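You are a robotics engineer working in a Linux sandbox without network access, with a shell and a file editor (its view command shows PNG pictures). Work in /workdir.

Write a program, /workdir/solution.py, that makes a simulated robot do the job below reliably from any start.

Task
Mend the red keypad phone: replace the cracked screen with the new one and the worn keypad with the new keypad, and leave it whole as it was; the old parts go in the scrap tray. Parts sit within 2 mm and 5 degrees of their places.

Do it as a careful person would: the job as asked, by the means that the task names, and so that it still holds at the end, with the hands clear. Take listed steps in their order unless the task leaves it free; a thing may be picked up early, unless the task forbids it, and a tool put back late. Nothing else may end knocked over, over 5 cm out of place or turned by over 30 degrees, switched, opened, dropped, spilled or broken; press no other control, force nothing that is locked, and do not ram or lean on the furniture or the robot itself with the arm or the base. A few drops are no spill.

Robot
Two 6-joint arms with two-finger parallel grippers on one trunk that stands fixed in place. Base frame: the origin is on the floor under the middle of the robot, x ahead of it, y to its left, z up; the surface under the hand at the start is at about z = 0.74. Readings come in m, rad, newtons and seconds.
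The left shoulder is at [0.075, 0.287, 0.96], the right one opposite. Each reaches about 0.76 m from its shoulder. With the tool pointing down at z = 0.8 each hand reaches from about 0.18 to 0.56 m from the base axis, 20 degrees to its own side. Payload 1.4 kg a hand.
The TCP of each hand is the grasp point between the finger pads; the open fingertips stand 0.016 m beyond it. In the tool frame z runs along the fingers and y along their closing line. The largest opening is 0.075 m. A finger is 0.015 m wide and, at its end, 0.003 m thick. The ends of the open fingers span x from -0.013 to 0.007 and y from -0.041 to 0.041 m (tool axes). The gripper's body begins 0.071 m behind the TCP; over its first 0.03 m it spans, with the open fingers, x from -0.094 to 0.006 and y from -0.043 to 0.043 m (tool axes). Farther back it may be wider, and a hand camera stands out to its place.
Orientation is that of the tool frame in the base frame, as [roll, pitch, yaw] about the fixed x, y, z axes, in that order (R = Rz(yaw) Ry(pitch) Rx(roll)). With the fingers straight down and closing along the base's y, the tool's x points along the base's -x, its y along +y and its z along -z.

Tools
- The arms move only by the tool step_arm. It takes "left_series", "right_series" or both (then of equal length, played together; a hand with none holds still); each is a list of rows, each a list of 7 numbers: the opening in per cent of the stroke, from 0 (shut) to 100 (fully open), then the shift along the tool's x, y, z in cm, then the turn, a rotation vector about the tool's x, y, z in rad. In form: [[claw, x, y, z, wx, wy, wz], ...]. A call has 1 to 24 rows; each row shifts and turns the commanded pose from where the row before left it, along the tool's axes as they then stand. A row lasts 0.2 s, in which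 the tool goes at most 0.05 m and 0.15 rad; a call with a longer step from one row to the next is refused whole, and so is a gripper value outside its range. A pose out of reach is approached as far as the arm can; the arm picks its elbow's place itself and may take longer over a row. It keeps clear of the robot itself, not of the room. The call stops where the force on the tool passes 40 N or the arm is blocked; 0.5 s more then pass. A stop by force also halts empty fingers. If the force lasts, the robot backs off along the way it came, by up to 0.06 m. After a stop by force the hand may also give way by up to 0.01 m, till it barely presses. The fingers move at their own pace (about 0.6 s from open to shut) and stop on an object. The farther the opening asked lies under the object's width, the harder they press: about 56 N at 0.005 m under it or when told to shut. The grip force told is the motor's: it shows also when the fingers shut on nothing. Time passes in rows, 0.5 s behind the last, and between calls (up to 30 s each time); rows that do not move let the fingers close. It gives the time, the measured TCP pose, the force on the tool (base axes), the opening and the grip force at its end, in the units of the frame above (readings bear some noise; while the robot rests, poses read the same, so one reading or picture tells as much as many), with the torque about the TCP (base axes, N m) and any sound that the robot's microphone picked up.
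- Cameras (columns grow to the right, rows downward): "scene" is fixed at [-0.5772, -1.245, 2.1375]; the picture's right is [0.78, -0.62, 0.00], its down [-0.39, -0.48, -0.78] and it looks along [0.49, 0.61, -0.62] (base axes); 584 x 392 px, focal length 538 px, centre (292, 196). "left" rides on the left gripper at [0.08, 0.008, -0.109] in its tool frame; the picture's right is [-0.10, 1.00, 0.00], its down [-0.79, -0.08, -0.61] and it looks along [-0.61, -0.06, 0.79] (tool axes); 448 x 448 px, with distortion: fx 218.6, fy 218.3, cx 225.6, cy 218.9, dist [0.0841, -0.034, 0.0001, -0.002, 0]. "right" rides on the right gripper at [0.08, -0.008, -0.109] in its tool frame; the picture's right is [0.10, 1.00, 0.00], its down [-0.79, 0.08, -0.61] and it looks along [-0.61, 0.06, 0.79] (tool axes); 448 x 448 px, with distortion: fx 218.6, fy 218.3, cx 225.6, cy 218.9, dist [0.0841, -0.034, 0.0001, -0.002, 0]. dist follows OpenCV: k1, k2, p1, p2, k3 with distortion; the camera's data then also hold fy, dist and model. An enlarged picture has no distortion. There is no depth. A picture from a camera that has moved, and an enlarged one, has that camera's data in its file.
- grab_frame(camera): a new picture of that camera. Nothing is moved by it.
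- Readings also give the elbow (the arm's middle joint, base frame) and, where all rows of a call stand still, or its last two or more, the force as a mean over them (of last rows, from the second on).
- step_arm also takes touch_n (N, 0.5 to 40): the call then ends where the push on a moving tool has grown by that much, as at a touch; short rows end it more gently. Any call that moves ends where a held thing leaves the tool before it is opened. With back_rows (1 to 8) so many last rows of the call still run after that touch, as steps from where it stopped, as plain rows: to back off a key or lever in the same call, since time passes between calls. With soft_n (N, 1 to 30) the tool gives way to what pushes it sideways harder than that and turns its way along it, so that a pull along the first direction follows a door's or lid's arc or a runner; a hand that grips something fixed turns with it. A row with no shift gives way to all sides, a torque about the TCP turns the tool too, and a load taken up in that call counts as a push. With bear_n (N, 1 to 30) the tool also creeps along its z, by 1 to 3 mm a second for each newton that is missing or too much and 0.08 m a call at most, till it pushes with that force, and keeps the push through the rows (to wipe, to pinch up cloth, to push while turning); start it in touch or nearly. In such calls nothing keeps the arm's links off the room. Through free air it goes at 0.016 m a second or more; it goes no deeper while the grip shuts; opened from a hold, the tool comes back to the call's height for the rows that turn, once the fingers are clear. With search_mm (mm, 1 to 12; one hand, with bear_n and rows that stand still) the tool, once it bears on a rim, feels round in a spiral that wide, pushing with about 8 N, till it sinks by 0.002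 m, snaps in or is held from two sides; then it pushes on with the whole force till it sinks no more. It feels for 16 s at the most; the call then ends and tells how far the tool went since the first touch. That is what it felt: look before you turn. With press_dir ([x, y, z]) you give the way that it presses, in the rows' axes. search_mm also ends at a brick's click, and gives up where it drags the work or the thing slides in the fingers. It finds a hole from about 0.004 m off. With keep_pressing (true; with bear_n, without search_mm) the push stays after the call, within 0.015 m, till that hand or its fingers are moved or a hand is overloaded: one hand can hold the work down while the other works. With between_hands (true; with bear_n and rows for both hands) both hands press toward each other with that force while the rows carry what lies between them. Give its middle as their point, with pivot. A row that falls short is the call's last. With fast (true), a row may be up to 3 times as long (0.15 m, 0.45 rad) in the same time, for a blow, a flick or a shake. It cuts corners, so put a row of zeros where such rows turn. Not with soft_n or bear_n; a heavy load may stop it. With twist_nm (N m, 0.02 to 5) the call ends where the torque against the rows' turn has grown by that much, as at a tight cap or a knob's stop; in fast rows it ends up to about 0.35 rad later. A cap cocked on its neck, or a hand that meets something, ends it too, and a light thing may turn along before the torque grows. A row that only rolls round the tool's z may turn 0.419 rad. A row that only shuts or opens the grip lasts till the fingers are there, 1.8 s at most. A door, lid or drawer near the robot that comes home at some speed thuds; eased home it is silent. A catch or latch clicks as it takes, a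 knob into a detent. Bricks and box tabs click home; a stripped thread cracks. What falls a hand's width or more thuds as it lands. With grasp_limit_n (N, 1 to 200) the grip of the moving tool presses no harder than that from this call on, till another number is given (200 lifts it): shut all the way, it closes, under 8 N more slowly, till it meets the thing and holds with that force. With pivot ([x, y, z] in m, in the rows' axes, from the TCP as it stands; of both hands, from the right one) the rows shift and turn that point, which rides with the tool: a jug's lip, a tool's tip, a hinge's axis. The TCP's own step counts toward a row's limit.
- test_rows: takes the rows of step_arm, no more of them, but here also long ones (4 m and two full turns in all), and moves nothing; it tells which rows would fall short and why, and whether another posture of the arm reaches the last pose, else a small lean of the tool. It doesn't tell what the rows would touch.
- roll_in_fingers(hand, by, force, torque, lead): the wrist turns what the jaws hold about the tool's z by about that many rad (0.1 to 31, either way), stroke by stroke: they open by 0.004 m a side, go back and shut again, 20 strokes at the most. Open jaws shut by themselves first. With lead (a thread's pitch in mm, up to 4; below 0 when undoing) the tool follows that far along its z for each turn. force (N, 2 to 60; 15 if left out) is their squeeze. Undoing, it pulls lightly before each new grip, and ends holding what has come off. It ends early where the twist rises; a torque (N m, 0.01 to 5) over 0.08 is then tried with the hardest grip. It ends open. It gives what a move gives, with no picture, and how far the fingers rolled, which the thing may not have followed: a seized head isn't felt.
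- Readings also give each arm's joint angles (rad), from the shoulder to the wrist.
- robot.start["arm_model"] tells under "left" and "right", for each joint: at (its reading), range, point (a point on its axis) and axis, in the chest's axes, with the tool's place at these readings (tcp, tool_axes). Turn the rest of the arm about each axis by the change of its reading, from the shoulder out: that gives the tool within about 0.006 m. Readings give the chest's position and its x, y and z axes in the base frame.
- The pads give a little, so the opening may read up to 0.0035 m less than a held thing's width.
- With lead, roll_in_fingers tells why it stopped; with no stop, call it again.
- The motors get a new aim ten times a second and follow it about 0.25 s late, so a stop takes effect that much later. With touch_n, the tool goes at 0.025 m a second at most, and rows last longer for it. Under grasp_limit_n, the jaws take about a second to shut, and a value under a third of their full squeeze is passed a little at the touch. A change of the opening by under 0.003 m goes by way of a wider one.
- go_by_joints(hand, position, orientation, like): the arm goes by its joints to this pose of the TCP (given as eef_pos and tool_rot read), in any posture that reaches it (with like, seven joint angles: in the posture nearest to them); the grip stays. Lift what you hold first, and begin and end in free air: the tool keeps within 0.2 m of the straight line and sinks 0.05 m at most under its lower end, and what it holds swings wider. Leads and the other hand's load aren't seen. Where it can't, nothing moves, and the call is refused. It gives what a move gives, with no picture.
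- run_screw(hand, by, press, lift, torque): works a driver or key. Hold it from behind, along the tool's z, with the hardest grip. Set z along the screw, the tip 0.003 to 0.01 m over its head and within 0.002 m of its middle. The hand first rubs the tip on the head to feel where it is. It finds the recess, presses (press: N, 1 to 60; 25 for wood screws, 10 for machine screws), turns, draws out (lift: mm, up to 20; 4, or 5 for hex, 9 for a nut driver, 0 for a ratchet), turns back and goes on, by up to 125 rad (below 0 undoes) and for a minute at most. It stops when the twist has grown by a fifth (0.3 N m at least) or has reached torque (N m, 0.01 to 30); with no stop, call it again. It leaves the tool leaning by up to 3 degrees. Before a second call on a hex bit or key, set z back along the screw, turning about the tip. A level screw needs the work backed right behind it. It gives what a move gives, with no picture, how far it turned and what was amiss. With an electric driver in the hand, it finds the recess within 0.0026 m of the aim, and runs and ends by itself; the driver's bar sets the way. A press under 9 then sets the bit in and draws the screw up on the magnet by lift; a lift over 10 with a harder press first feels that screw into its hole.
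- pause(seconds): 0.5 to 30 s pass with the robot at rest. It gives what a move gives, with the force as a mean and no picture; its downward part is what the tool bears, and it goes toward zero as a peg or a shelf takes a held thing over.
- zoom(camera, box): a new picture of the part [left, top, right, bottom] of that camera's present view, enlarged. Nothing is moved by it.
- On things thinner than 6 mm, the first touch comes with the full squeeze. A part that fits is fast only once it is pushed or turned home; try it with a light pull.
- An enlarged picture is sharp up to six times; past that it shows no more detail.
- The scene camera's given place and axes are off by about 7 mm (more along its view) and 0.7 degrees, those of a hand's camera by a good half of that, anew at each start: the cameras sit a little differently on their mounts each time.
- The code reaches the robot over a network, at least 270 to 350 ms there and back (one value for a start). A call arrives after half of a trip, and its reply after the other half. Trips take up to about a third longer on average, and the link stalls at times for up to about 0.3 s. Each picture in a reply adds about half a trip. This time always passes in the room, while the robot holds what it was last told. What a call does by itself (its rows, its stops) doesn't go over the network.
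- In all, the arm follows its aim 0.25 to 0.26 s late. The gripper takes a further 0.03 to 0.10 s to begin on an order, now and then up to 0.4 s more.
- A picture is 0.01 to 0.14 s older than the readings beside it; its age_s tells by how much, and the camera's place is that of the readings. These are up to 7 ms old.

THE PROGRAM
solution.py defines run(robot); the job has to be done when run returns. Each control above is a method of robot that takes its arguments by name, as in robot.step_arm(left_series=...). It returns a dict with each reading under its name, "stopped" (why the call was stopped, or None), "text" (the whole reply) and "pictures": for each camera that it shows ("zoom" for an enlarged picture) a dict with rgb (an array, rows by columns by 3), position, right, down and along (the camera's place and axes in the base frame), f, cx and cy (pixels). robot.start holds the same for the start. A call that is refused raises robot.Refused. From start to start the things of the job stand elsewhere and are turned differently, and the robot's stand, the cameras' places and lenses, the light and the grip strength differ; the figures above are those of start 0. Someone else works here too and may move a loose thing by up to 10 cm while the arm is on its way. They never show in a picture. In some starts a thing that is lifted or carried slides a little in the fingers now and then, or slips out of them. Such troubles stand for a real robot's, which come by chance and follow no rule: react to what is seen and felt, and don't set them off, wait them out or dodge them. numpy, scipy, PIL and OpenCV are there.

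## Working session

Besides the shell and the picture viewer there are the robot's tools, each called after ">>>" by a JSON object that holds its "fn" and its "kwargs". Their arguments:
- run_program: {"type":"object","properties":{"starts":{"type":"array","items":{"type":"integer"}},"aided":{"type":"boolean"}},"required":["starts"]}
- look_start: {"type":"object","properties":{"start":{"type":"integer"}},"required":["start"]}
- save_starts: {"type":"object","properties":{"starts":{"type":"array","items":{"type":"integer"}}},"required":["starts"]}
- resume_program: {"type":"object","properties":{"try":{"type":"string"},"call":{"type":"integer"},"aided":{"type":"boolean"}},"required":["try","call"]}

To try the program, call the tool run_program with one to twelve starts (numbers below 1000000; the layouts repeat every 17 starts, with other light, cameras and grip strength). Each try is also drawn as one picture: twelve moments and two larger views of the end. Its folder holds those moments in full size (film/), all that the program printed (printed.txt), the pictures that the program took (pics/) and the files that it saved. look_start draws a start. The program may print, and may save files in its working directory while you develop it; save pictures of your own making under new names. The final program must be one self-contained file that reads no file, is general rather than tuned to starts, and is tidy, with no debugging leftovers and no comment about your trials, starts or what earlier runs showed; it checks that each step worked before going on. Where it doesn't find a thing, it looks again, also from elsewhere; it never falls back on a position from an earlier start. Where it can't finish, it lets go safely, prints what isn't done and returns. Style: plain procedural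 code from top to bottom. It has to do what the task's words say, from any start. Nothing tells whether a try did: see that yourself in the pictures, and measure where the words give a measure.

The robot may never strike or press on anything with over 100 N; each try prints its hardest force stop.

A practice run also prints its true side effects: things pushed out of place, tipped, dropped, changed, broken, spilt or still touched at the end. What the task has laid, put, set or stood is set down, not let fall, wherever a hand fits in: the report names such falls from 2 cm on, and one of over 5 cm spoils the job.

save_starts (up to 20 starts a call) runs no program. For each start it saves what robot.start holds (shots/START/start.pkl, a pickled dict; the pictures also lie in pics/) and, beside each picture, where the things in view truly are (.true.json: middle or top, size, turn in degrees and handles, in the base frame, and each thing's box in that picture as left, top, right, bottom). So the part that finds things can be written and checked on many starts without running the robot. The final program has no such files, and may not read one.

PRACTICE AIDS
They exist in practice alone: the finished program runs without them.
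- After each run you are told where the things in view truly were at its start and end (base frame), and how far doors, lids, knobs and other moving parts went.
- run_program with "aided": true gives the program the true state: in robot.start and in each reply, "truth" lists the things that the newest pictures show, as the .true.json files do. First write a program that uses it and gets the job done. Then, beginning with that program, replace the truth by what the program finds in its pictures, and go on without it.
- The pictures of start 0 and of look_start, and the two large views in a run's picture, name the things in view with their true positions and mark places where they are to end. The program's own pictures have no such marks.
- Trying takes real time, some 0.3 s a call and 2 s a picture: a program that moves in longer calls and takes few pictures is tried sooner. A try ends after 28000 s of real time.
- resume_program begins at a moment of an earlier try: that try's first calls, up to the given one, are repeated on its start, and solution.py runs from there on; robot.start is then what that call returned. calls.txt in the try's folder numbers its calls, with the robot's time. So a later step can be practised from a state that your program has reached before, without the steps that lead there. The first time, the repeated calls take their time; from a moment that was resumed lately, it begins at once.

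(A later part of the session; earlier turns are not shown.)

```bash
cd /workdir; chmod +x build.sh; cat build.sh; ./build.sh dev x1.py; wc -l solution.py src/*.py x1.py
```

```text
#!/bin/bash
# build.sh dev [main.py] | final
cd /workdir
if [ "$1" = final ]; then cat src/[a-h]_*.py | grep -v '# DEV$' > solution.py
else cat src/[a-h]_*.py $2 src/dev.py > solution.py; fi
python3 -c "import ast;ast.parse(open('solution.py').read())"
  548 solution.py
   63 src/a_geom.py
   66 src/b_models.py
  105 src/c_vision.py
  214 src/d_arm.py
   49 src/dev.py
   51 x1.py
 1096 total
```

```bash
cd /workdir; cat src/a_geom.py src/b_models.py src/c_vision.py
```

```text
"""Mend the keypad phone: cover off, old parts to the scrap tray, new parts in, cover on.

The arms are soft and their readings are some degrees off, so every grasp and every fit is steered by
the hand cameras: outline models of the fingers, the vice and the parts are fitted to the pictures.
Poses are 4 x 4 matrices in metres. A thing's own frame has its origin under its middle, x toward the
phone's screen end and z up. Outlines are written in millimetres.
"""
import itertools

import cv2
import numpy as np
from numpy.linalg import inv, norm
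from scipy.ndimage import gaussian_filter1d
from scipy.spatial.transform import Rotation

MM = 0.001
DEG = np.pi / 180
TABLE_Z = 0.74


# ---------------------------------------------------------------- poses

def frame(x=0.0, y=0.0, z=0.0, yaw=0.0):
    c, s = np.cos(yaw), np.sin(yaw)
    return np.array([[c, -s, 0, x], [s, c, 0, y], [0, 0, 1, z], [0, 0, 0, 1.0]])


def apply(pose, points):
    return np.asarray(points) @ pose[:3, :3].T + pose[:3, 3]


def gap(goal, pose):
    """The shift and the turn, in base axes, that lead from pose to goal."""
    return np.r_[goal[:3, 3] - pose[:3, 3], Rotation.from_matrix(goal[:3, :3] @ pose[:3, :3].T).as_rotvec()]


def moved(pose, step):
    result = pose.copy()
    result[:3, :3] = Rotation.from_rotvec(step[3:]).as_matrix() @ pose[:3, :3]
    result[:3, 3] += step[:3]
    return result


def raised(pose, height):
    return frame(z=height) @ pose


def yaw_of(pose):
    return np.arctan2(-pose[0, 1], pose[1, 1])


def tilt_of(pose):
    return np.arccos(np.clip(pose[2, 2], -1, 1))


def levelled(pose, z):
    return frame(pose[0, 3], pose[1, 3], z, yaw_of(pose))


def corners(pose, low, high):
    return apply(pose, np.array(list(itertools.product(*zip(low, high)))) * MM)


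# ---------------------------------------------------------------- what the things look like

MAT, PLATE, YELLOW, DARK = (95, 135, 155), (68, 70, 74), (175, 138, 38), (35, 34, 34)
RED, TAN, WHITE, SILVER = (150, 42, 46), (175, 157, 110), (210, 208, 202), (180, 183, 185)
GLASS, DEAD_GLASS, ORANGE = (108, 122, 108), (78, 86, 76), (210, 140, 34)
BOARD, TRAY, TABLE = (60, 118, 152), (185, 65, 38), (155, 153, 146)
RED_KEY, GREEN_KEY = (180, 62, 55), (80, 146, 82)


def sides(which, x0, x1, y0, y1, z, inner, outer, trim=1.5, seen=0):
    """Edges of a level rectangle: near, far, right, left. With seen = 1 an edge counts only when the
    camera is on its inner side, with seen = -1 only when it is on its outer side."""
    edges = {"n": ((x0, y0 + trim, z), (x0, y1 - trim, z), (-1, 0, 0)),
             "f": ((x1, y0 + trim, z), (x1, y1 - trim, z), (1, 0, 0)),
             "r": ((x0 + trim, y0, z), (x1 - trim, y0, z), (0, -1, 0)),
             "l": ((x0 + trim, y1, z), (x1 - trim, y1, z), (0, 1, 0))}
    return [edges[k] + (inner, outer, seen) for k in which]


def outline(edges, solids=(), grey=0.4):
    """Cuts edges into short pieces, each with the step in colour that is expected across it.
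    Brightness counts only by the share 'grey', so that shadows do not pass for edges."""
    rows = []
    for start, end, outward, inner, outer, seen in edges:
        along = np.subtract(end, start)
        count = int(np.clip(round(norm(along) / 4), 1, 14))
        for t in (np.arange(count) + 0.5) / count:
            place = np.r_[start + t * along, along * min(0.5 / count, 3 / norm(along)), outward] * MM
            rows.append(np.r_[place, np.log(np.add(outer, 20.0) / np.add(inner, 20.0)), seen])
    rows = np.array(rows)
    mix = np.eye(3) - (1 - grey) / 3
    return {"at": rows[:, :3], "half": rows[:, 3:6], "outward": rows[:, 6:9], "step": rows[:, 9:12] @ mix,
            "seen": rows[:, 12], "solids": solids, "mix": mix}


def finger_outline(opening):
    lines = [((5.6, 2.92, 14), (5.6, 6.91, -9), (0, 1, 0)), ((5.6, 8.39, -14), (5.6, 21.26, -45), (0, 1, 0)),
             ((-6.5, -0.12, 16), (-36.5, 1, -18.8), (0, -1, 0)), ((4, 0, 15.7), (-4, -0.12, 15.7), (0, -1, 0)),
             ((5.7, 0.3, 15), (5.7, 1.3, 15), (0.86, 0, 0.5))]
    edges = []
    for mirror in ((1, 1, 1), (1, -1, 1)):
        for start, end, outward in lines:
            ends = (np.array([start, end]) + (0, opening / MM / 2, 0)) * mirror
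            edges.append((*ends, np.multiply(outward, mirror), (50, 50, 50), (110, 125, 130), 0))
    return outline(edges, grey=1.0)


PLATE_EDGES = sides("nrl", -95, 95, -60, 60, 8.8, PLATE, MAT, 12, 1)
VICE_EDGES = (sides("f", -95, 95.3, -60, 60, 8.8, PLATE, MAT, 12, 1)
              + sides("frl", -68.3, -56.45, -26.05, 26.05, 25.75, YELLOW, PLATE, seen=1)
              + sides("frl", 56.45, 68.2, -26.05, 26.05, 25.75, YELLOW, PLATE, seen=1)
              + sides("f", 77.8, 89.05, -25.15, 25.15, 10.3, WHITE, PLATE))
COVER_EDGES = (sides("nfrl", -55.9, 55.9, -23.96, 23.96, 0.2, RED, DARK, 10, -1)
               + sides("nfrl", -56.2, 56.2, -23.85, 23.85, 7.25, RED, PLATE, 10, 1)
               + sides("nfrl", 11.93, 43.75, -16.3, 16.3, 8, DEAD_GLASS, RED, 2, -1)
               + sides("nfrl", -48.05, -2.85, -18.1, 18.1, 8, TAN, RED, 2, -1))
KEYS_IN_COVER = sides("nfrl", -47.65, -2.85, -18.06, 18.06, 7.72, TAN, RED, 2, 1)


def shifted(edges, by):
    return [(np.add(edge[0], by), np.add(edge[1], by)) + edge[2:] for edge in edges]


SHUT_EDGES = VICE_EDGES + shifted(COVER_EDGES + KEYS_IN_COVER, (0, 0, 29))


# ---------------------------------------------------------------- fitting outlines to pictures

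def camera_pose(shot):
    pose = frame(*shot["position"])
    pose[:3, :3] = Rotation.from_matrix(np.c_[shot["right"], shot["down"], shot["along"]]).as_matrix()
    return pose


def new_picture(shot, eye):
    return {"rgb": shot["rgb"].astype(np.float32), "eye": eye, "f": shot["f"], "solids": [],
            "centre": np.array([shot["cx"], shot["cy"]]) - 0.5, "free": np.ones(shot["rgb"].shape[:2], np.float32)}


def project(picture, points):
    local = apply(inv(picture["eye"]), points)
    return local[..., :2] / np.maximum(local[..., 2:], 1e-3) * picture["f"] + picture["centre"]


def sample(image, pixels):
    flat = pixels.astype(np.float32).reshape(len(pixels), -1, 2)
    return cv2.remap(image, flat[..., 0], flat[..., 1], cv2.INTER_LINEAR).reshape(pixels.shape[:-1] + image.shape[2:])


def in_sight(picture, model, pose):
    """Which pieces of an outline face the camera with nothing solid in between."""
    eye = picture["eye"][:3, 3]
    clear = ((apply(inv(pose), eye) - model["at"]) * model["outward"]).sum(1) * model["seen"] <= 0
    for owner, box in [(pose, box) for box in model["solids"]] + picture["solids"]:
        start = apply(inv(owner) @ pose, model["at"])
        cuts = (np.array(box)[:, None] * MM - start) / (apply(inv(owner), eye) - start + 1e-12)
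        clear &= np.maximum(cuts.min(0).max(1), 0) > cuts.max(0).min(1)
    return clear


def scan_edges(picture, model, pose, reach):
    """Looks across each piece, 'reach' pixels to either side, for the expected step in colour."""
    pixels = project(picture, apply(pose, model["at"]))
    along = project(picture, apply(pose, model["at"] + model["half"])) - pixels
    normal = along[:, ::-1] * (1, -1) / np.maximum(norm(along, axis=1, keepdims=True), 1e-9)
    outward = project(picture, apply(pose, model["at"] + model["outward"])) - pixels
    normal *= np.sign((outward * normal).sum(1, keepdims=True))
    offsets = np.arange(-reach - 5, reach + 6)
    grid = (pixels[:, None, None] + offsets[:, None, None] * normal[:, None, None]
            + np.linspace(-0.85, 0.85, 7)[:, None] * along[:, None, None])
    colour = sample(picture["rgb"], grid).mean(2)
    free = sample(picture["free"], grid).min(2) > 0.99
    free = free[:, 8:-2] & free[:, 5:-5] & free[:, 2:-8] & in_sight(picture, model, pose)[:, None]

    size = norm(model["step"], axis=1, keepdims=True)
    way = model["step"] / size
    tone = np.log(colour + 20) @ model["mix"]
    step = tone[:, 7:-3] - tone[:, 3:-7]
    height = (step * way[:, None]).sum(2)
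    likeness = height / (norm(step, axis=2) + 1e-6)
    score = np.sqrt(np.clip(height / size / 0.7 - 0.1, 0, 1)) * np.clip((likeness - 0.5) / 0.35, 0, 1)

    slope = (gaussian_filter1d(colour, 0.9, axis=1, order=1) * (way @ model["mix"])[:, None]).sum(2)
    before, here, after = slope[:, 4:-6], slope[:, 5:-5], slope[:, 6:-4]
    peak = (here >= before) & (here > after)
    where = offsets[5:-5] + peak * 0.5 * (before - after) / np.minimum(before - 2 * here + after, -1e-9)
    return pixels, normal, score * peak * free, where, free[:, reach]


def sensitivity(picture, model, pose, normal):
    """Where the pieces lie in the picture, and how far they move across for a change of pose."""
    points = apply(pose, model["at"])
    pixels = project(picture, points)
    by_shift = np.stack([((project(picture, points + d) - pixels) * normal).sum(1) / 1e-5 for d in np.eye(3) * 1e-5], 1)
    return pixels, np.c_[by_shift, np.cross(points - pose[:3, 3], by_shift)]


def fit(picture, model, guess, shift, rise, tilt, turn):
    """Fits an outline whose pose may be off the guess by about these amounts.
    Returns the pose and the share of the visible outline that the picture bears out."""
    scale = picture["f"] / norm(guess[:3, 3] - picture["eye"][:3, 3])
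    prior = 1 / np.array([shift, shift, rise, tilt, tilt, turn]) ** 2
    span = abs(model["at"][:, :2]).max()
    reach = int(scale * (1.5 * shift + turn * span)) + 4
    _, normal, score, _, _ = scan_edges(picture, model, guess, reach)
    _, rates = sensitivity(picture, model, guess, normal)
    pitch = max(shift / 12, 0.7 / scale)
    shifts = np.arange(-shift, shift + pitch / 2, pitch)
    turns = np.linspace(-turn, turn, 2 * int(turn * span / pitch / 1.5) + 3)
    steps = np.stack(np.meshgrid(shifts, shifts, 0, 0, 0, turns), -1).reshape(-1, 6)
    score = cv2.dilate(score.astype(np.float32), np.ones((1, 1 + 2 * round(0.7 * pitch * scale)), np.uint8))
    score = gaussian_filter1d(score, max(1, pitch * scale), axis=1)
    rows = np.arange(len(rates))
    votes = score[rows, np.clip(np.rint(steps @ rates.T).astype(int) + reach, 0, 2 * reach)].sum(1)
    pose = moved(guess, steps[np.argmax(votes * (1 - 0.04 * steps ** 2 @ prior))])

    for blur in np.geomspace(2.5 * max(1, pitch * scale), 1, 4):
        scanned, normal, score, where, visible = scan_edges(picture, model, pose, int(3 * blur) + 2)
        for _ in range(3):
            pixels, rates = sensitivity(picture, model, pose, normal)
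            misses = where - ((pixels - scanned) * normal).sum(1, keepdims=True)
            merits = score * np.exp(-0.5 * (misses / (1.5 * blur)) ** 2)
            miss, merit = misses[rows, merits.argmax(1)], merits.max(1)
            weight = merit / (1 + (miss / blur) ** 2) / (0.7 * blur) ** 2
            pose = moved(pose, np.linalg.solve(rates.T * weight @ rates + np.diag(prior),
                                               rates.T @ (weight * miss) - prior * gap(pose, guess)))
    found = (merit > 0.2) & (abs(miss) < 1.5)
    DEV_fit(picture, model, pose, found, visible, guess, (shift, rise, tilt, turn))  # DEV
    return pose, found.sum() / max(visible.sum(), 0.25 * len(visible))
```

```bash
cd /workdir; cat src/d_arm.py src/dev.py x1.py
```

```text
# ---------------------------------------------------------------- moving an arm

JOINTS = [0, 1, 3, 4, 5, 6]
STROKE = 0.075
HEEL = np.array([4.1, 0, 14.1]) * MM  # middle of the fingertips' rounded back corner, in the tool frame
HEEL_RADIUS = 1.9 * MM
SLACK = np.array([0.010, 0.036, 0.022, 0.024, 0.022, 0.015])  # how far a sliding joint trails its command
JERK = np.array([0.002, 0.0025, 0.0035, 0.003, 0.002, 0.0025])  # scatter of where a joint comes to rest


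def new_hand(robot, side):
    start = robot.start
    model, chest = start["arm_model"][side], np.array(start["chest position"])
    home = frame(*(model["tcp"] + chest))
    home[:3, :3] = Rotation.from_matrix(np.transpose(model["tool_axes"])).as_matrix()
    hand = {key: np.array(model[key], float)[JOINTS] for key in ("at", "axis", "point", "range")}
    hand["axis"] /= norm(hand["axis"], axis=1, keepdims=True)
    hand["point"] += chest
    hand.update(robot=robot, side=side, home=home, aim=hand["at"].copy(), grip=STROKE, slack=SLACK.copy(),
                sag=np.zeros(6), offset=np.zeros(3), twist=np.eye(4), lens=start["pictures"][side],
                mount=inv(home) @ camera_pose(start["pictures"][side]))
    take_reading(hand, start)
    return hand


def forward(hand, angles):
    """The tool's pose as the motors would read it at these joint angles, and its Jacobian."""
    pose, axes, points = np.eye(4), [], []
    turns = Rotation.from_rotvec(hand["axis"] * (angles - hand["at"])[:, None]).as_matrix()
    for axis, point, turn in zip(hand["axis"], hand["point"], turns):
        axes.append(pose[:3, :3] @ axis)
        points.append(apply(pose, point))
        link = frame(*(point - turn @ point))
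        link[:3, :3] = turn
        pose = pose @ link
    pose = pose @ hand["home"]
    return pose, np.c_[np.cross(axes, pose[:3, 3] - points), axes].T


def solve(hand, tool, angles):
    """Joint angles that truly bring the tool to this pose, and whether the arm reaches it with ease."""
    goal = frame(*-hand["offset"]) @ tool @ inv(hand["twist"])
    low, high = hand["range"].T + [[0.07], [-0.07]]
    low[2] = 0.5  # the elbow stays bent
    for _ in range(40):
        pose, jacobian = forward(hand, angles)
        miss = gap(goal, pose)
        if abs(miss).max() < 1e-6:
            return angles, True
        step = np.linalg.solve(jacobian.T @ jacobian + 1e-6 * np.eye(6), jacobian.T @ miss)
        angles = np.clip(angles + step * min(1, 0.4 / abs(step).max()), low, high)
    return angles, False


def take_reading(hand, reply):
    side = hand["side"]
    pose = frame(*reply[side + "_eef_pos"])
    pose[:3, :3] = Rotation.from_euler("xyz", reply[side + "_tool_rot"]).as_matrix()
    angles = np.array(reply[side + "_joint angles"])[JOINTS]
    by_joints, jacobian = forward(hand, angles)
    weighted = jacobian.T * [16, 16, 16, 1, 1, 1]
    hand["angles"] = angles + np.linalg.solve(weighted @ jacobian + np.eye(6), weighted @ gap(pose, by_joints))
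    hand["read"] = forward(hand, hand["angles"])[0]
    hand["tool"] = frame(*hand["offset"]) @ hand["read"] @ hand["twist"]
    hand["opening"] = reply[side + "_opening"]


def correct_reading(hand, seen, known):
    """A thing known to be at one pose was seen at another: the difference is the error of the readings."""
    hand["tool"] = known @ inv(seen) @ hand["tool"]
    hand["offset"] = hand["tool"][:3, 3] - hand["read"][:3, 3]
    hand["twist"][:3, :3] = hand["read"][:3, :3].T @ hand["tool"][:3, :3]


def send(hand, aims, **options):
    """Leads the arm's command through these joint angles, one row for each unless the step is too long."""
    rows, last = [], forward(hand, hand["aim"])[0]
    for aim in aims:
        pose = forward(hand, aim)[0]
        whole = gap(pose, last)
        count = int(max(norm(whole[:3]) / 0.049, norm(whole[3:]) / 0.148)) + 1
        for _ in range(count):
            shift, turn = whole.reshape(2, 3) / count @ last[:3, :3]
            rows.append([float(v) for v in (100 * hand["grip"] / STROKE, *(100 * shift), *turn)])
            last = moved(last, whole / count)
    hand["aim"] = aims[-1]
    for first in range(0, len(rows), 24):
        reply = hand["robot"].step_arm(**{hand["side"] + "_series": rows[first:first + 24]}, **options)
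        take_reading(hand, reply)
        if reply["stopped"]:
            hand["aim"] = hand["angles"].copy()
            break
    DEV_send(hand, reply, len(rows))  # DEV
    return reply


def follow(hand, path, rest=1):
    """Takes the joints along a path. Each one's command leads it by its slack, which is learnt on the way."""
    aims, aim, last, way = [], hand["aim"], hand["angles"], np.zeros(6)
    for angles in path:
        moves = abs(angles - last) > 0.001
        way = np.where(moves, np.sign(angles - last), way)
        aim = np.where(moves, angles + hand["sag"] + way * hand["slack"], aim)
        if not aims:
            aims.append(np.where(moves, aim - (angles - last), aim))
        aims.append(aim)
        last = np.where(moves, angles, last)
    reply = send(hand, aims + [aim] * rest)
    return way, reply


def learn_slack(hand, way):
    surprise = abs(way) * (hand["aim"] - hand["angles"] - hand["sag"] - way * hand["slack"])
    usual = np.clip(surprise, -0.012, 0.012)
    hand["sag"] += surprise - 0.7 * usual
    hand["slack"] = np.clip(hand["slack"] + 0.25 * way * usual, 0.3 * SLACK, 2 * SLACK)


def line(hand, start, goal, angles, pace):
    whole = gap(goal, start)
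    count = int(max(norm(whole[:3]) / pace, norm(whole[3:]) / (4 * pace))) + 1
    shares = np.arange(1, count + 1) / count
    if count > 1 or norm(whole[:3]) > 4 * MM:
        shares = np.sin(np.arange(1, count + 3) / (count + 2) * np.pi / 2) ** 2
    path = []
    for share in shares:
        angles, reached = solve(hand, moved(start, whole * share), angles)
        path.append(angles)
    return path, reached


def move(hand, *goals, pace=0.025, free=True):
    """Moves the tool in straight lines through the goals, by about 'pace' a row."""
    path, start = [hand["angles"]], hand["tool"]
    for goal in goals:
        leg, reached = line(hand, start, goal, path[-1], pace)
        if not reached:
            raise RuntimeError("the %s hand does not reach %s" % (hand["side"], goal[:3, 3].round(3)))
        path, start = path + leg, goal
    way, reply = follow(hand, path[1:])
    if free and not reply["stopped"]:
        learn_slack(hand, way)
    return reply


def nudge(hand, miss, point, tolerance):
    """Cuts a small miss at a point that rides with the tool. A joint that moves at all comes to rest a
    little at random, so only those joints move that gain more than they scatter."""
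    jacobian = forward(hand, hand["angles"])[1]
    jacobian[:3] += np.cross(jacobian[3:].T, point - hand["tool"][:3, 3]).T
    jacobian, miss = jacobian / tolerance[:, None], miss / tolerance
    plans = []
    for chosen in itertools.product((0, 1), repeat=6):
        if any(chosen):
            step = np.linalg.lstsq(jacobian * chosen, miss, rcond=None)[0] * chosen
            scatter = (JERK + 0.08 * abs(step)) * chosen
            plans.append((norm(jacobian @ step - miss) ** 2 + norm(jacobian * scatter) ** 2, tuple(step)))
    step = np.array(min(plans)[1])
    before = hand["angles"]  # DEV
    way, reply = follow(hand, [hand["angles"] + step])
    learn_slack(hand, way)
    DEV_nudge(hand, step, before)  # DEV


def set_grip(hand, opening, **options):
    hand["grip"] = opening
    return send(hand, [hand["aim"]] * 2, **options)


def stance(x, z, lean):
    """The tool's pose in a thing's frame, leaning forward, with the fingertips' lowest points at x and z."""
    pose = np.eye(4)
    pose[:3, :3] = Rotation.from_euler("y", np.pi - lean).as_matrix()
    pose[:3, 3] = (x, 0, z + HEEL_RADIUS) - pose[:3, :3] @ HEEL
    return pose


# ---------------------------------------------------------------- looking with a hand's camera

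def snap(hand, points, hide_fingers=True):
    """An enlarged picture that holds these points."""
    lens, eye = hand["lens"], hand["tool"] @ hand["mount"]
    size = len(lens["rgb"])
    pixels = np.clip(project(new_picture(lens, eye), points), 0, size)
    half = np.clip(np.ptp(pixels, axis=0).max() / 2 + 6, size / 10, size / 2)
    middle = np.clip((pixels.min(0) + pixels.max(0)) / 2, half, size - half)
    box = [float(v) for v in np.r_[middle - half, middle + half]]
    picture = new_picture(hand["robot"].zoom(camera=hand["side"], box=box)["pictures"]["zoom"], eye)
    if hide_fingers:
        tip = [(x, y, 16) for x in (6, -6) for y in (0, 3)]
        knee = [(6, 0, -12), (6, 7.5, -12), (-33, 0, -12), (-33, 7.5, -12)]
        root = [(x, y, -62) for x in (6, -88) for y in (0, 30)]
        hulls = [(np.array(part) * MM + (0, hand["opening"] / 2, 0)) * (1, mirror, 1)
                 for part in (tip + knee, knee + root) for mirror in (1, -1)]
        for hull in hulls + [corners(np.eye(4), (-94, -75, -110), (7, 75, -60))]:
            polygon = cv2.convexHull(np.clip(project(picture, apply(hand["tool"], hull)), -9000, 9000).astype(np.int32))
            cv2.fillConvexPoly(picture["free"], polygon, 0)
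            cv2.polylines(picture["free"], [polygon], True, 0, 3)
    DEV_snap(hand, picture)  # DEV
    return picture


def find_mount(hand):
    """Finds how the camera truly sits on the hand, from the outline of the open fingers."""
    model = finger_outline(STROKE)
    picture = snap(hand, corners(hand["tool"], (0, -60, -25), (10, 60, 22)), hide_fingers=False)
    seen, _ = fit(picture, model, hand["tool"], 12 * MM, 6 * MM, 0.4 * DEG, 0.4 * DEG)
    seen, share = fit(picture, model, moved(hand["tool"], gap(seen, hand["tool"]) * [1, 1, 1, 0, 0, 0]),
                      4 * MM, 4 * MM, 0.4 * DEG, 0.4 * DEG)
    if share > 0.85:
        hand["mount"] = inv(seen) @ picture["eye"]
    return share > 0.85



# ======== DEV ========
import pickle, time, traceback, os
np.set_printoptions(precision=1, suppress=True, linewidth=220)
DEV = dict(pics=[], fits=[], sends=[], nudges=[], n=0, truth={}, t=0, verbose=False)
def say(*a):
    print(f"[{DEV['n']} {DEV['t']:.0f}s]", *a)
def DEV_fit(picture, model, pose, found, visible, guess, prior):
    picture.setdefault('fits', []).append(dict(model=model, pose=pose, found=found, visible=visible, guess=guess, prior=prior, eye=picture['eye'], solids=list(picture['solids'])))
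def DEV_snap(hand, picture):
    picture.update(n=DEV['n'], side=hand['side'], tool=hand['tool'].copy(), opening=hand['opening'], truth=dict(DEV['truth']), tag=DEV.get('tag'), eye0=picture['eye'].copy())
    DEV['pics'].append(picture)
    for p in DEV['pics'][:-6]:
        if p['rgb'].dtype != np.uint8: p['rgb'] = p['rgb'].astype(np.uint8); p['free'] = p['free'].astype(np.uint8)
KNOWN = ('left', 'right', 'chest', 't:')
def DEV_send(hand, reply, rows):
    s = hand['side']
    DEV['sends'].append(dict(n=DEV['n'], side=s, aim=hand['aim'].copy(), angles=hand['angles'].copy(), tool=hand['tool'].copy(), F=reply[s + '_wrist_force'], op=hand['opening'], sag=hand['sag'].copy(), slack=hand['slack'].copy()))
    extra = [l for l in reply['text'].split('\n') if not l.startswith(KNOWN)]
    if extra or reply['stopped']: say('REPLY', extra, reply['stopped'])
    if DEV['verbose']: say('   send', s, rows, 'heel', apply(hand['tool'], HEEL) * 1e3, 'lag', (hand['aim'] - hand['angles']) * 1e3, 'F', reply[s + '_wrist_force'], 'op', hand['opening'], reply[s + '_grip_force'])
def DEV_nudge(hand, step, before):
    DEV['nudges'].append(dict(n=DEV['n'], step=step, got=hand['angles'] - before, lag=hand['aim'] - hand['angles']))
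class Spy:
    def __init__(self, robot):
        self.robot = robot; self.start = robot.start; self.Refused = robot.Refused; self.note(robot.start)
    def note(self, r):
        DEV['t'] = r.get('t', DEV['t'])
        for t in r.get('truth') or []: DEV['truth'][t['name']] = t
    def __getattr__(self, name):
        def f(**kw):
            r = getattr(self.robot, name)(**kw); DEV['n'] += 1; self.note(r); return r
        return f
def true_pose(name):
    t = DEV['truth'][name]; return frame(t['centre'][0], t['centre'][1], t['foot_top_z'][0], (t['yaw'] + 90) * DEG)
def scene_zoom(robot, X, k=6):
    sc = DEV.setdefault('scene', robot.start['pictures'].get('scene'))
    u = project(new_picture(sc, camera_pose(sc)), X); w, h = 292 / k, 196 / k
    u = np.clip(u, [w, h], [584 - w, 392 - h])
    robot.zoom(camera='scene', box=[float(v) for v in (u[0] - w, u[1] - h, u[0] + w, u[1] + h)])
_run = run
def run(robot):
    t0 = time.time(); c0 = time.process_time()
    try: _run(Spy(robot))
    except Exception: print(traceback.format_exc())
    finally:
        for p in DEV['pics']: p['rgb'] = cv2.imencode('.png', p['rgb'].astype(np.uint8))[1]; p['free'] = cv2.imencode('.png', p['free'].astype(np.uint8))[1]
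        DEV.pop('scene', None); pickle.dump(DEV, open('dev.pkl', 'wb'))
        print(' ' * 2000); say('real', round(time.time() - t0), 'cpu', round(time.process_time() - c0))
def servo(hand, vice, model, goal, tol, tries=8, solids=()):
    tol = np.array(tol) * [MM, MM, MM, DEG, DEG, DEG]
    for k in range(tries):
        pic = snap(hand, corners(vice, (-72, -35, 20), (100, 35, 30)))
        pic['solids'] = [(vice, b) for b in solids]
        seen, q = fit(pic, model, vice, 6 * MM, 4 * MM, 2 * DEG, 2 * DEG)
        seen, q = fit(pic, model, seen, 2 * MM, 3 * MM, 2 * DEG, 1 * DEG)
        assert q > 0.55, q
        correct_reading(hand, seen, vice)
        H = frame(*HEEL)
        miss = gap(goal @ H, hand['tool'] @ H)
        say('q', round(q, 2), 'corr', gap(seen, vice) * 1e3, 'miss', miss * 1e3)
        if (abs(miss) < tol).all(): return True
        nudge(hand, miss, apply(hand['tool'], HEEL), tol)
        n = DEV['nudges'][-1]; say('      step', n['step'] * 1e3, 'got', n['got'] * 1e3, 'lag', n['lag'] * 1e3)
def run(robot):
    L, R = new_hand(robot, 'left'), new_hand(robot, 'right')
    vice = true_pose('phone vice'); lean = 15 * DEG if vice[0, 3] < 0.45 else 25 * DEG
    scene_zoom(robot, true_pose('new keypad')[:3, 3])
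    move(R, frame(0.3, -0.3, 0.9) @ stance(0, 0, lean))
    move(L, frame(0.3, 0.2, 0.9) @ stance(0, 0, lean))
    say('mount', find_mount(L), find_mount(R))
    shut = outline(SHUT_EDGES); B = [((-54, -22.5, 20), (54, 22.5, 28))]
    move(L, vice @ stance(0, 0.08, lean))
    pic = snap(L, corners(vice, (-110, -70, 0), (110, 70, 30)))
    seen, q = fit(pic, outline(SHUT_EDGES + PLATE_EDGES), vice, 25 * MM, 15 * MM, 4 * DEG, 6 * DEG); say(q, gap(seen, vice) * 1e3)
    correct_reading(L, seen, vice)
    rng = np.random.default_rng(1)
    for i in range(4):
        g = vice @ frame(*(rng.normal(size=3) * 0.005)) @ stance(0, 0.06, lean)
        move(L, g); servo(L, vice, shut, g, [0.4, 0.4, 0.7, 0.8, 1.5, 0.6], solids=B); say('---')
    L['grip'] = 0.062
    g = vice @ stance(-0.003, 0.0315, lean)
    move(L, raised(g, 0.002)); servo(L, vice, shut, g, [2, 1, 0.6, 0.8, 2, 1], solids=B)
    X = apply(vice, (0, 0, 0.035)); scene_zoom(robot, X)
    DEV['verbose'] = True
    set_grip(L, 0); scene_zoom(robot, X); snap(L, corners(vice, (-72, -35, 20), (100, 35, 30)))
    z0 = L['tool'][2, 3]; start = L['tool']; q0 = L['angles']
    for h in range(5, 80, 5):
        q, _ = solve(L, raised(start, h * MM), q0)
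        send(L, [q + L['sag'] + np.sign(q - q0) * L['slack']]); scene_zoom(robot, X)
        if L['tool'][2, 3] > z0 + 0.02: break
    DEV['tag'] = 'held cover'; snap(L, corners(vice, (-72, -35, 20), (100, 35, 50)))
    park = vice @ frame(0, 0.11, -0.029)
    move(L, raised(g, 0.025), raised(park @ inv(vice) @ g, 0.054)); snap(L, corners(park, (-72, -100, 20), (100, 35, 90)))
    move(L, raised(park @ inv(vice) @ g, -0.003), pace=0.012, free=False); snap(L, corners(park, (-72, -100, 20), (100, 35, 40)))
    set_grip(L, 0.062); move(L, raised(L['tool'], 0.07)); DEV['tag'] = 'parked'; snap(L, corners(park, (-72, -100, 20), (100, 35, 40)))
    DEV['verbose'] = False; DEV['tag'] = 'open'; L['grip'] = STROKE
    for x, yaw, ln in ((0.03, 0, 15), (0, 0, 35), (0.01, -45, 20), (0.0, -90, 20), (0.03, -120, 0), (0.01, 30, 25)):
        move(L, vice @ frame(yaw=yaw * DEG) @ stance(x, 0.07, ln * DEG), pace=0.035)
        snap(L, corners(vice, (-72, -35, 20), (80, 35, 30)))
```

>>> {"fn": "run_program", "kwargs": {"starts": [13,12], "aided": true}}

```text
start 13: the program ran to its end; ended at 122 s after 100 calls; force stops 0; side effects: none; picture: runs/007_start13/film.png
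truly, at the start (base frame, m): new screen middle [0.407, -0.269, 0.755], turned -80.0 degrees; new keypad middle [0.32, -0.284, 0.757], turned -80.0 degrees; keypad phone body middle [0.355, -0.04, 0.766], turned -90.0 degrees; red front cover middle [0.355, -0.04, 0.773], turned -90.0 degrees; cracked screen middle [0.38, -0.04, 0.772], turned -90.0 degrees; worn keypad middle [0.329, -0.04, 0.773], turned -90.0 degrees; mend scrap top [0.341, 0.273, 0.744], turned -107.0 degrees; phone vice middle [0.355, -0.04, 0.753], turned -90.0 degrees; scrap tray middle [0.341, 0.273, 0.752], turned -107.0 degrees; spares board middle [0.359, -0.277, 0.746], turned -80.0 degrees; leaflet middle [0.618, -0.063, 0.873], turned -95.0 degrees; green cloth middle [0.615, 0.288, 0.757], its own corners [[0.62, 0.396, 0.741], [0.656, 0.274, 0.748], [0.607, 0.235, 0.783], [0.536, 0.371, 0.741]], 35% lying open
truly, at the end (base frame, m): new screen middle [0.407, -0.269, 0.755], turned -80.0 degrees; new keypad middle [0.32, -0.284, 0.757], turned -80.0 degrees; keypad phone body middle [0.355, -0.04, 0.766], turned -90.0 degrees; red front cover middle [0.349, 0.068, 0.744], turned -90.0 degrees; cracked screen middle [0.38, -0.04, 0.772], turned -90.0 degrees; worn keypad middle [0.329, -0.04, 0.773], turned -90.0 degrees; mend scrap top [0.341, 0.273, 0.744], turned -107.0 degrees; phone vice middle [0.355, -0.04, 0.753], turned -90.0 degrees; spares board middle [0.359, -0.277, 0.746], turned -80.0 degrees; leaflet middle [0.618, -0.063, 0.873], turned -95.0 degrees; scrap tray middle [0.341, 0.273, 0.752], turned -107.0 degrees; orange cloth middle [0.619, -0.371, 0.757], its own corners [[0.601, -0.398, 0.741], [0.632, -0.461, 0.741], [0.639, -0.432, 0.767], [0.612, -0.385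, 0.8]], 16% lying open; green cloth middle [0.615, 0.288, 0.757], its own corners [[0.62, 0.396, 0.741], [0.656, 0.274, 0.748], [0.607, 0.235, 0.783], [0.536, 0.371, 0.741]], 35% lying open
el [353.9  69.2 800.6] lag [ -6.5 -36.1  21.1 -27.7 -18.7 -15.7] F [3.3, -3.6, -0.5] op 0.0468 52.9
[83 92s]    send left 9 heel [349.   71.5 740.7] lag [  0.7  30.3  11.6 -29.5  14.1 -13.2] F [0.5, 0.1, 3.4] op 0.0468 52.2
[85 94s]    send left 2 heel [349.6  71.4 739.8] lag [  1.5  27.9  10.5 -23.5  14.4 -12.6] F [0.4, -0.4, 5.6] op 0.0616 0.0
[86 96s]    send left 7 heel [350.4  72.1 812. ] lag [  3.3 -30.5 -17.9  19.9  12.9  -9.4] F [-0.3, 0.8, -2.7] op 0.0618 0.1
                                                                                                                                                                                                                                                                                                                                                                                                                                                                                                                                                                                                                                                                                                                                                                                                                                                                                                                                                                                                                                                                                                                                                                                                                                                                                                                                                                                                                                                                                                                                                                                                                                                                                                                                                                                                        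                                                                                                                                                                                                                                                                        
[100 122s] real 167 cpu 5

start 12: the program ran to its end; ended at 127 s after 106 calls; force stops 0; side effects: none; picture: runs/007_start12/film.png
truly, at the start (base frame, m): new screen middle [0.438, -0.082, 0.755], turned -106.0 degrees; new keypad middle [0.354, -0.058, 0.757], turned -106.0 degrees; keypad phone body middle [0.455, 0.11, 0.766], turned -90.0 degrees; red front cover middle [0.455, 0.11, 0.773], turned -90.0 degrees; cracked screen middle [0.481, 0.11, 0.772], turned -90.0 degrees; worn keypad middle [0.43, 0.11, 0.773], turned -90.0 degrees; mend scrap top [0.458, 0.386, 0.744], turned -91.0 degrees; spares board middle [0.392, -0.069, 0.746], turned -106.0 degrees; phone vice middle [0.455, 0.11, 0.753], turned -90.0 degrees; scrap tray middle [0.458, 0.386, 0.752], turned -91.0 degrees; leaflet middle [0.691, 0.101, 0.873], turned -85.0 degrees
truly, at the end (base frame, m): new screen middle [0.438, -0.082, 0.755], turned -106.0 degrees; new keypad middle [0.354, -0.058, 0.757], turned -106.0 degrees; keypad phone body middle [0.455, 0.11, 0.766], turned -90.0 degrees; red front cover middle [0.454, 0.218, 0.744], turned -90.0 degrees; cracked screen middle [0.481, 0.11, 0.772], turned -90.0 degrees; worn keypad middle [0.43, 0.11, 0.773], turned -90.0 degrees; mend scrap top [0.458, 0.386, 0.744], turned -91.0 degrees; phone vice middle [0.455, 0.11, 0.753], turned -90.0 degrees; spares board middle [0.392, -0.069, 0.746], turned -106.0 degrees; leaflet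 middle [0.691, 0.101, 0.873], turned -85.0 degrees; scrap tray middle [0.458, 0.386, 0.752], turned -91.0 degrees; green cloth middle [0.715, 0.438, 0.757], its own corners [[0.72, 0.546, 0.741], [0.756, 0.424, 0.748], [0.707, 0.385, 0.783], [0.636, 0.521, 0.741]], 35% lying open; orange cloth middle [0.719, -0.221, 0.757], its own corners [[0.702, -0.248, 0.741], [0.732, -0.311, 0.741], [0.739, -0.282, 0.767], [0.712, -0.235, 0.8]], 16% lying open
el [452.6 221.9 799.4] lag [ -3.7 -34.6  17.2 -23.6 -15.9 -12. ] F [4.7, -1.5, -1.6] op 0.0468 54.0
[89 98s]    send left 9 heel [452.2 218.7 741.8] lag [  4.3  24.5  12.4 -15.  -14.1  15.7] F [0.7, 0.6, 3.3] op 0.0468 54.1
[91 99s]    send left 2 heel [450.5 218.9 738.8] lag [  4.1  16.6  12.  -14.3 -13.5  15.2] F [-0.4, 0.6, 2.9] op 0.0616 0.1
[92 102s]    send left 7 heel [452.4 218.9 810.4] lag [  4.7 -31.3 -22.2  28.7 -14.4  16.1] F [0.1, 0.0, -2.9] op 0.0616 0.1
                                                                                                                                                                                                                                                                                                                                                                                                                                                                                                                                                                                                                                                                                                                                                                                                                                                                                                                                                                                                                                                                                                                                                                                                                                                                                                                                                                                                                                                                                                                                 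                                                                                                                                                                                                                                                                                                                                                                                                                                                                                                                                               
[106 126s] real 172 cpu 6
```

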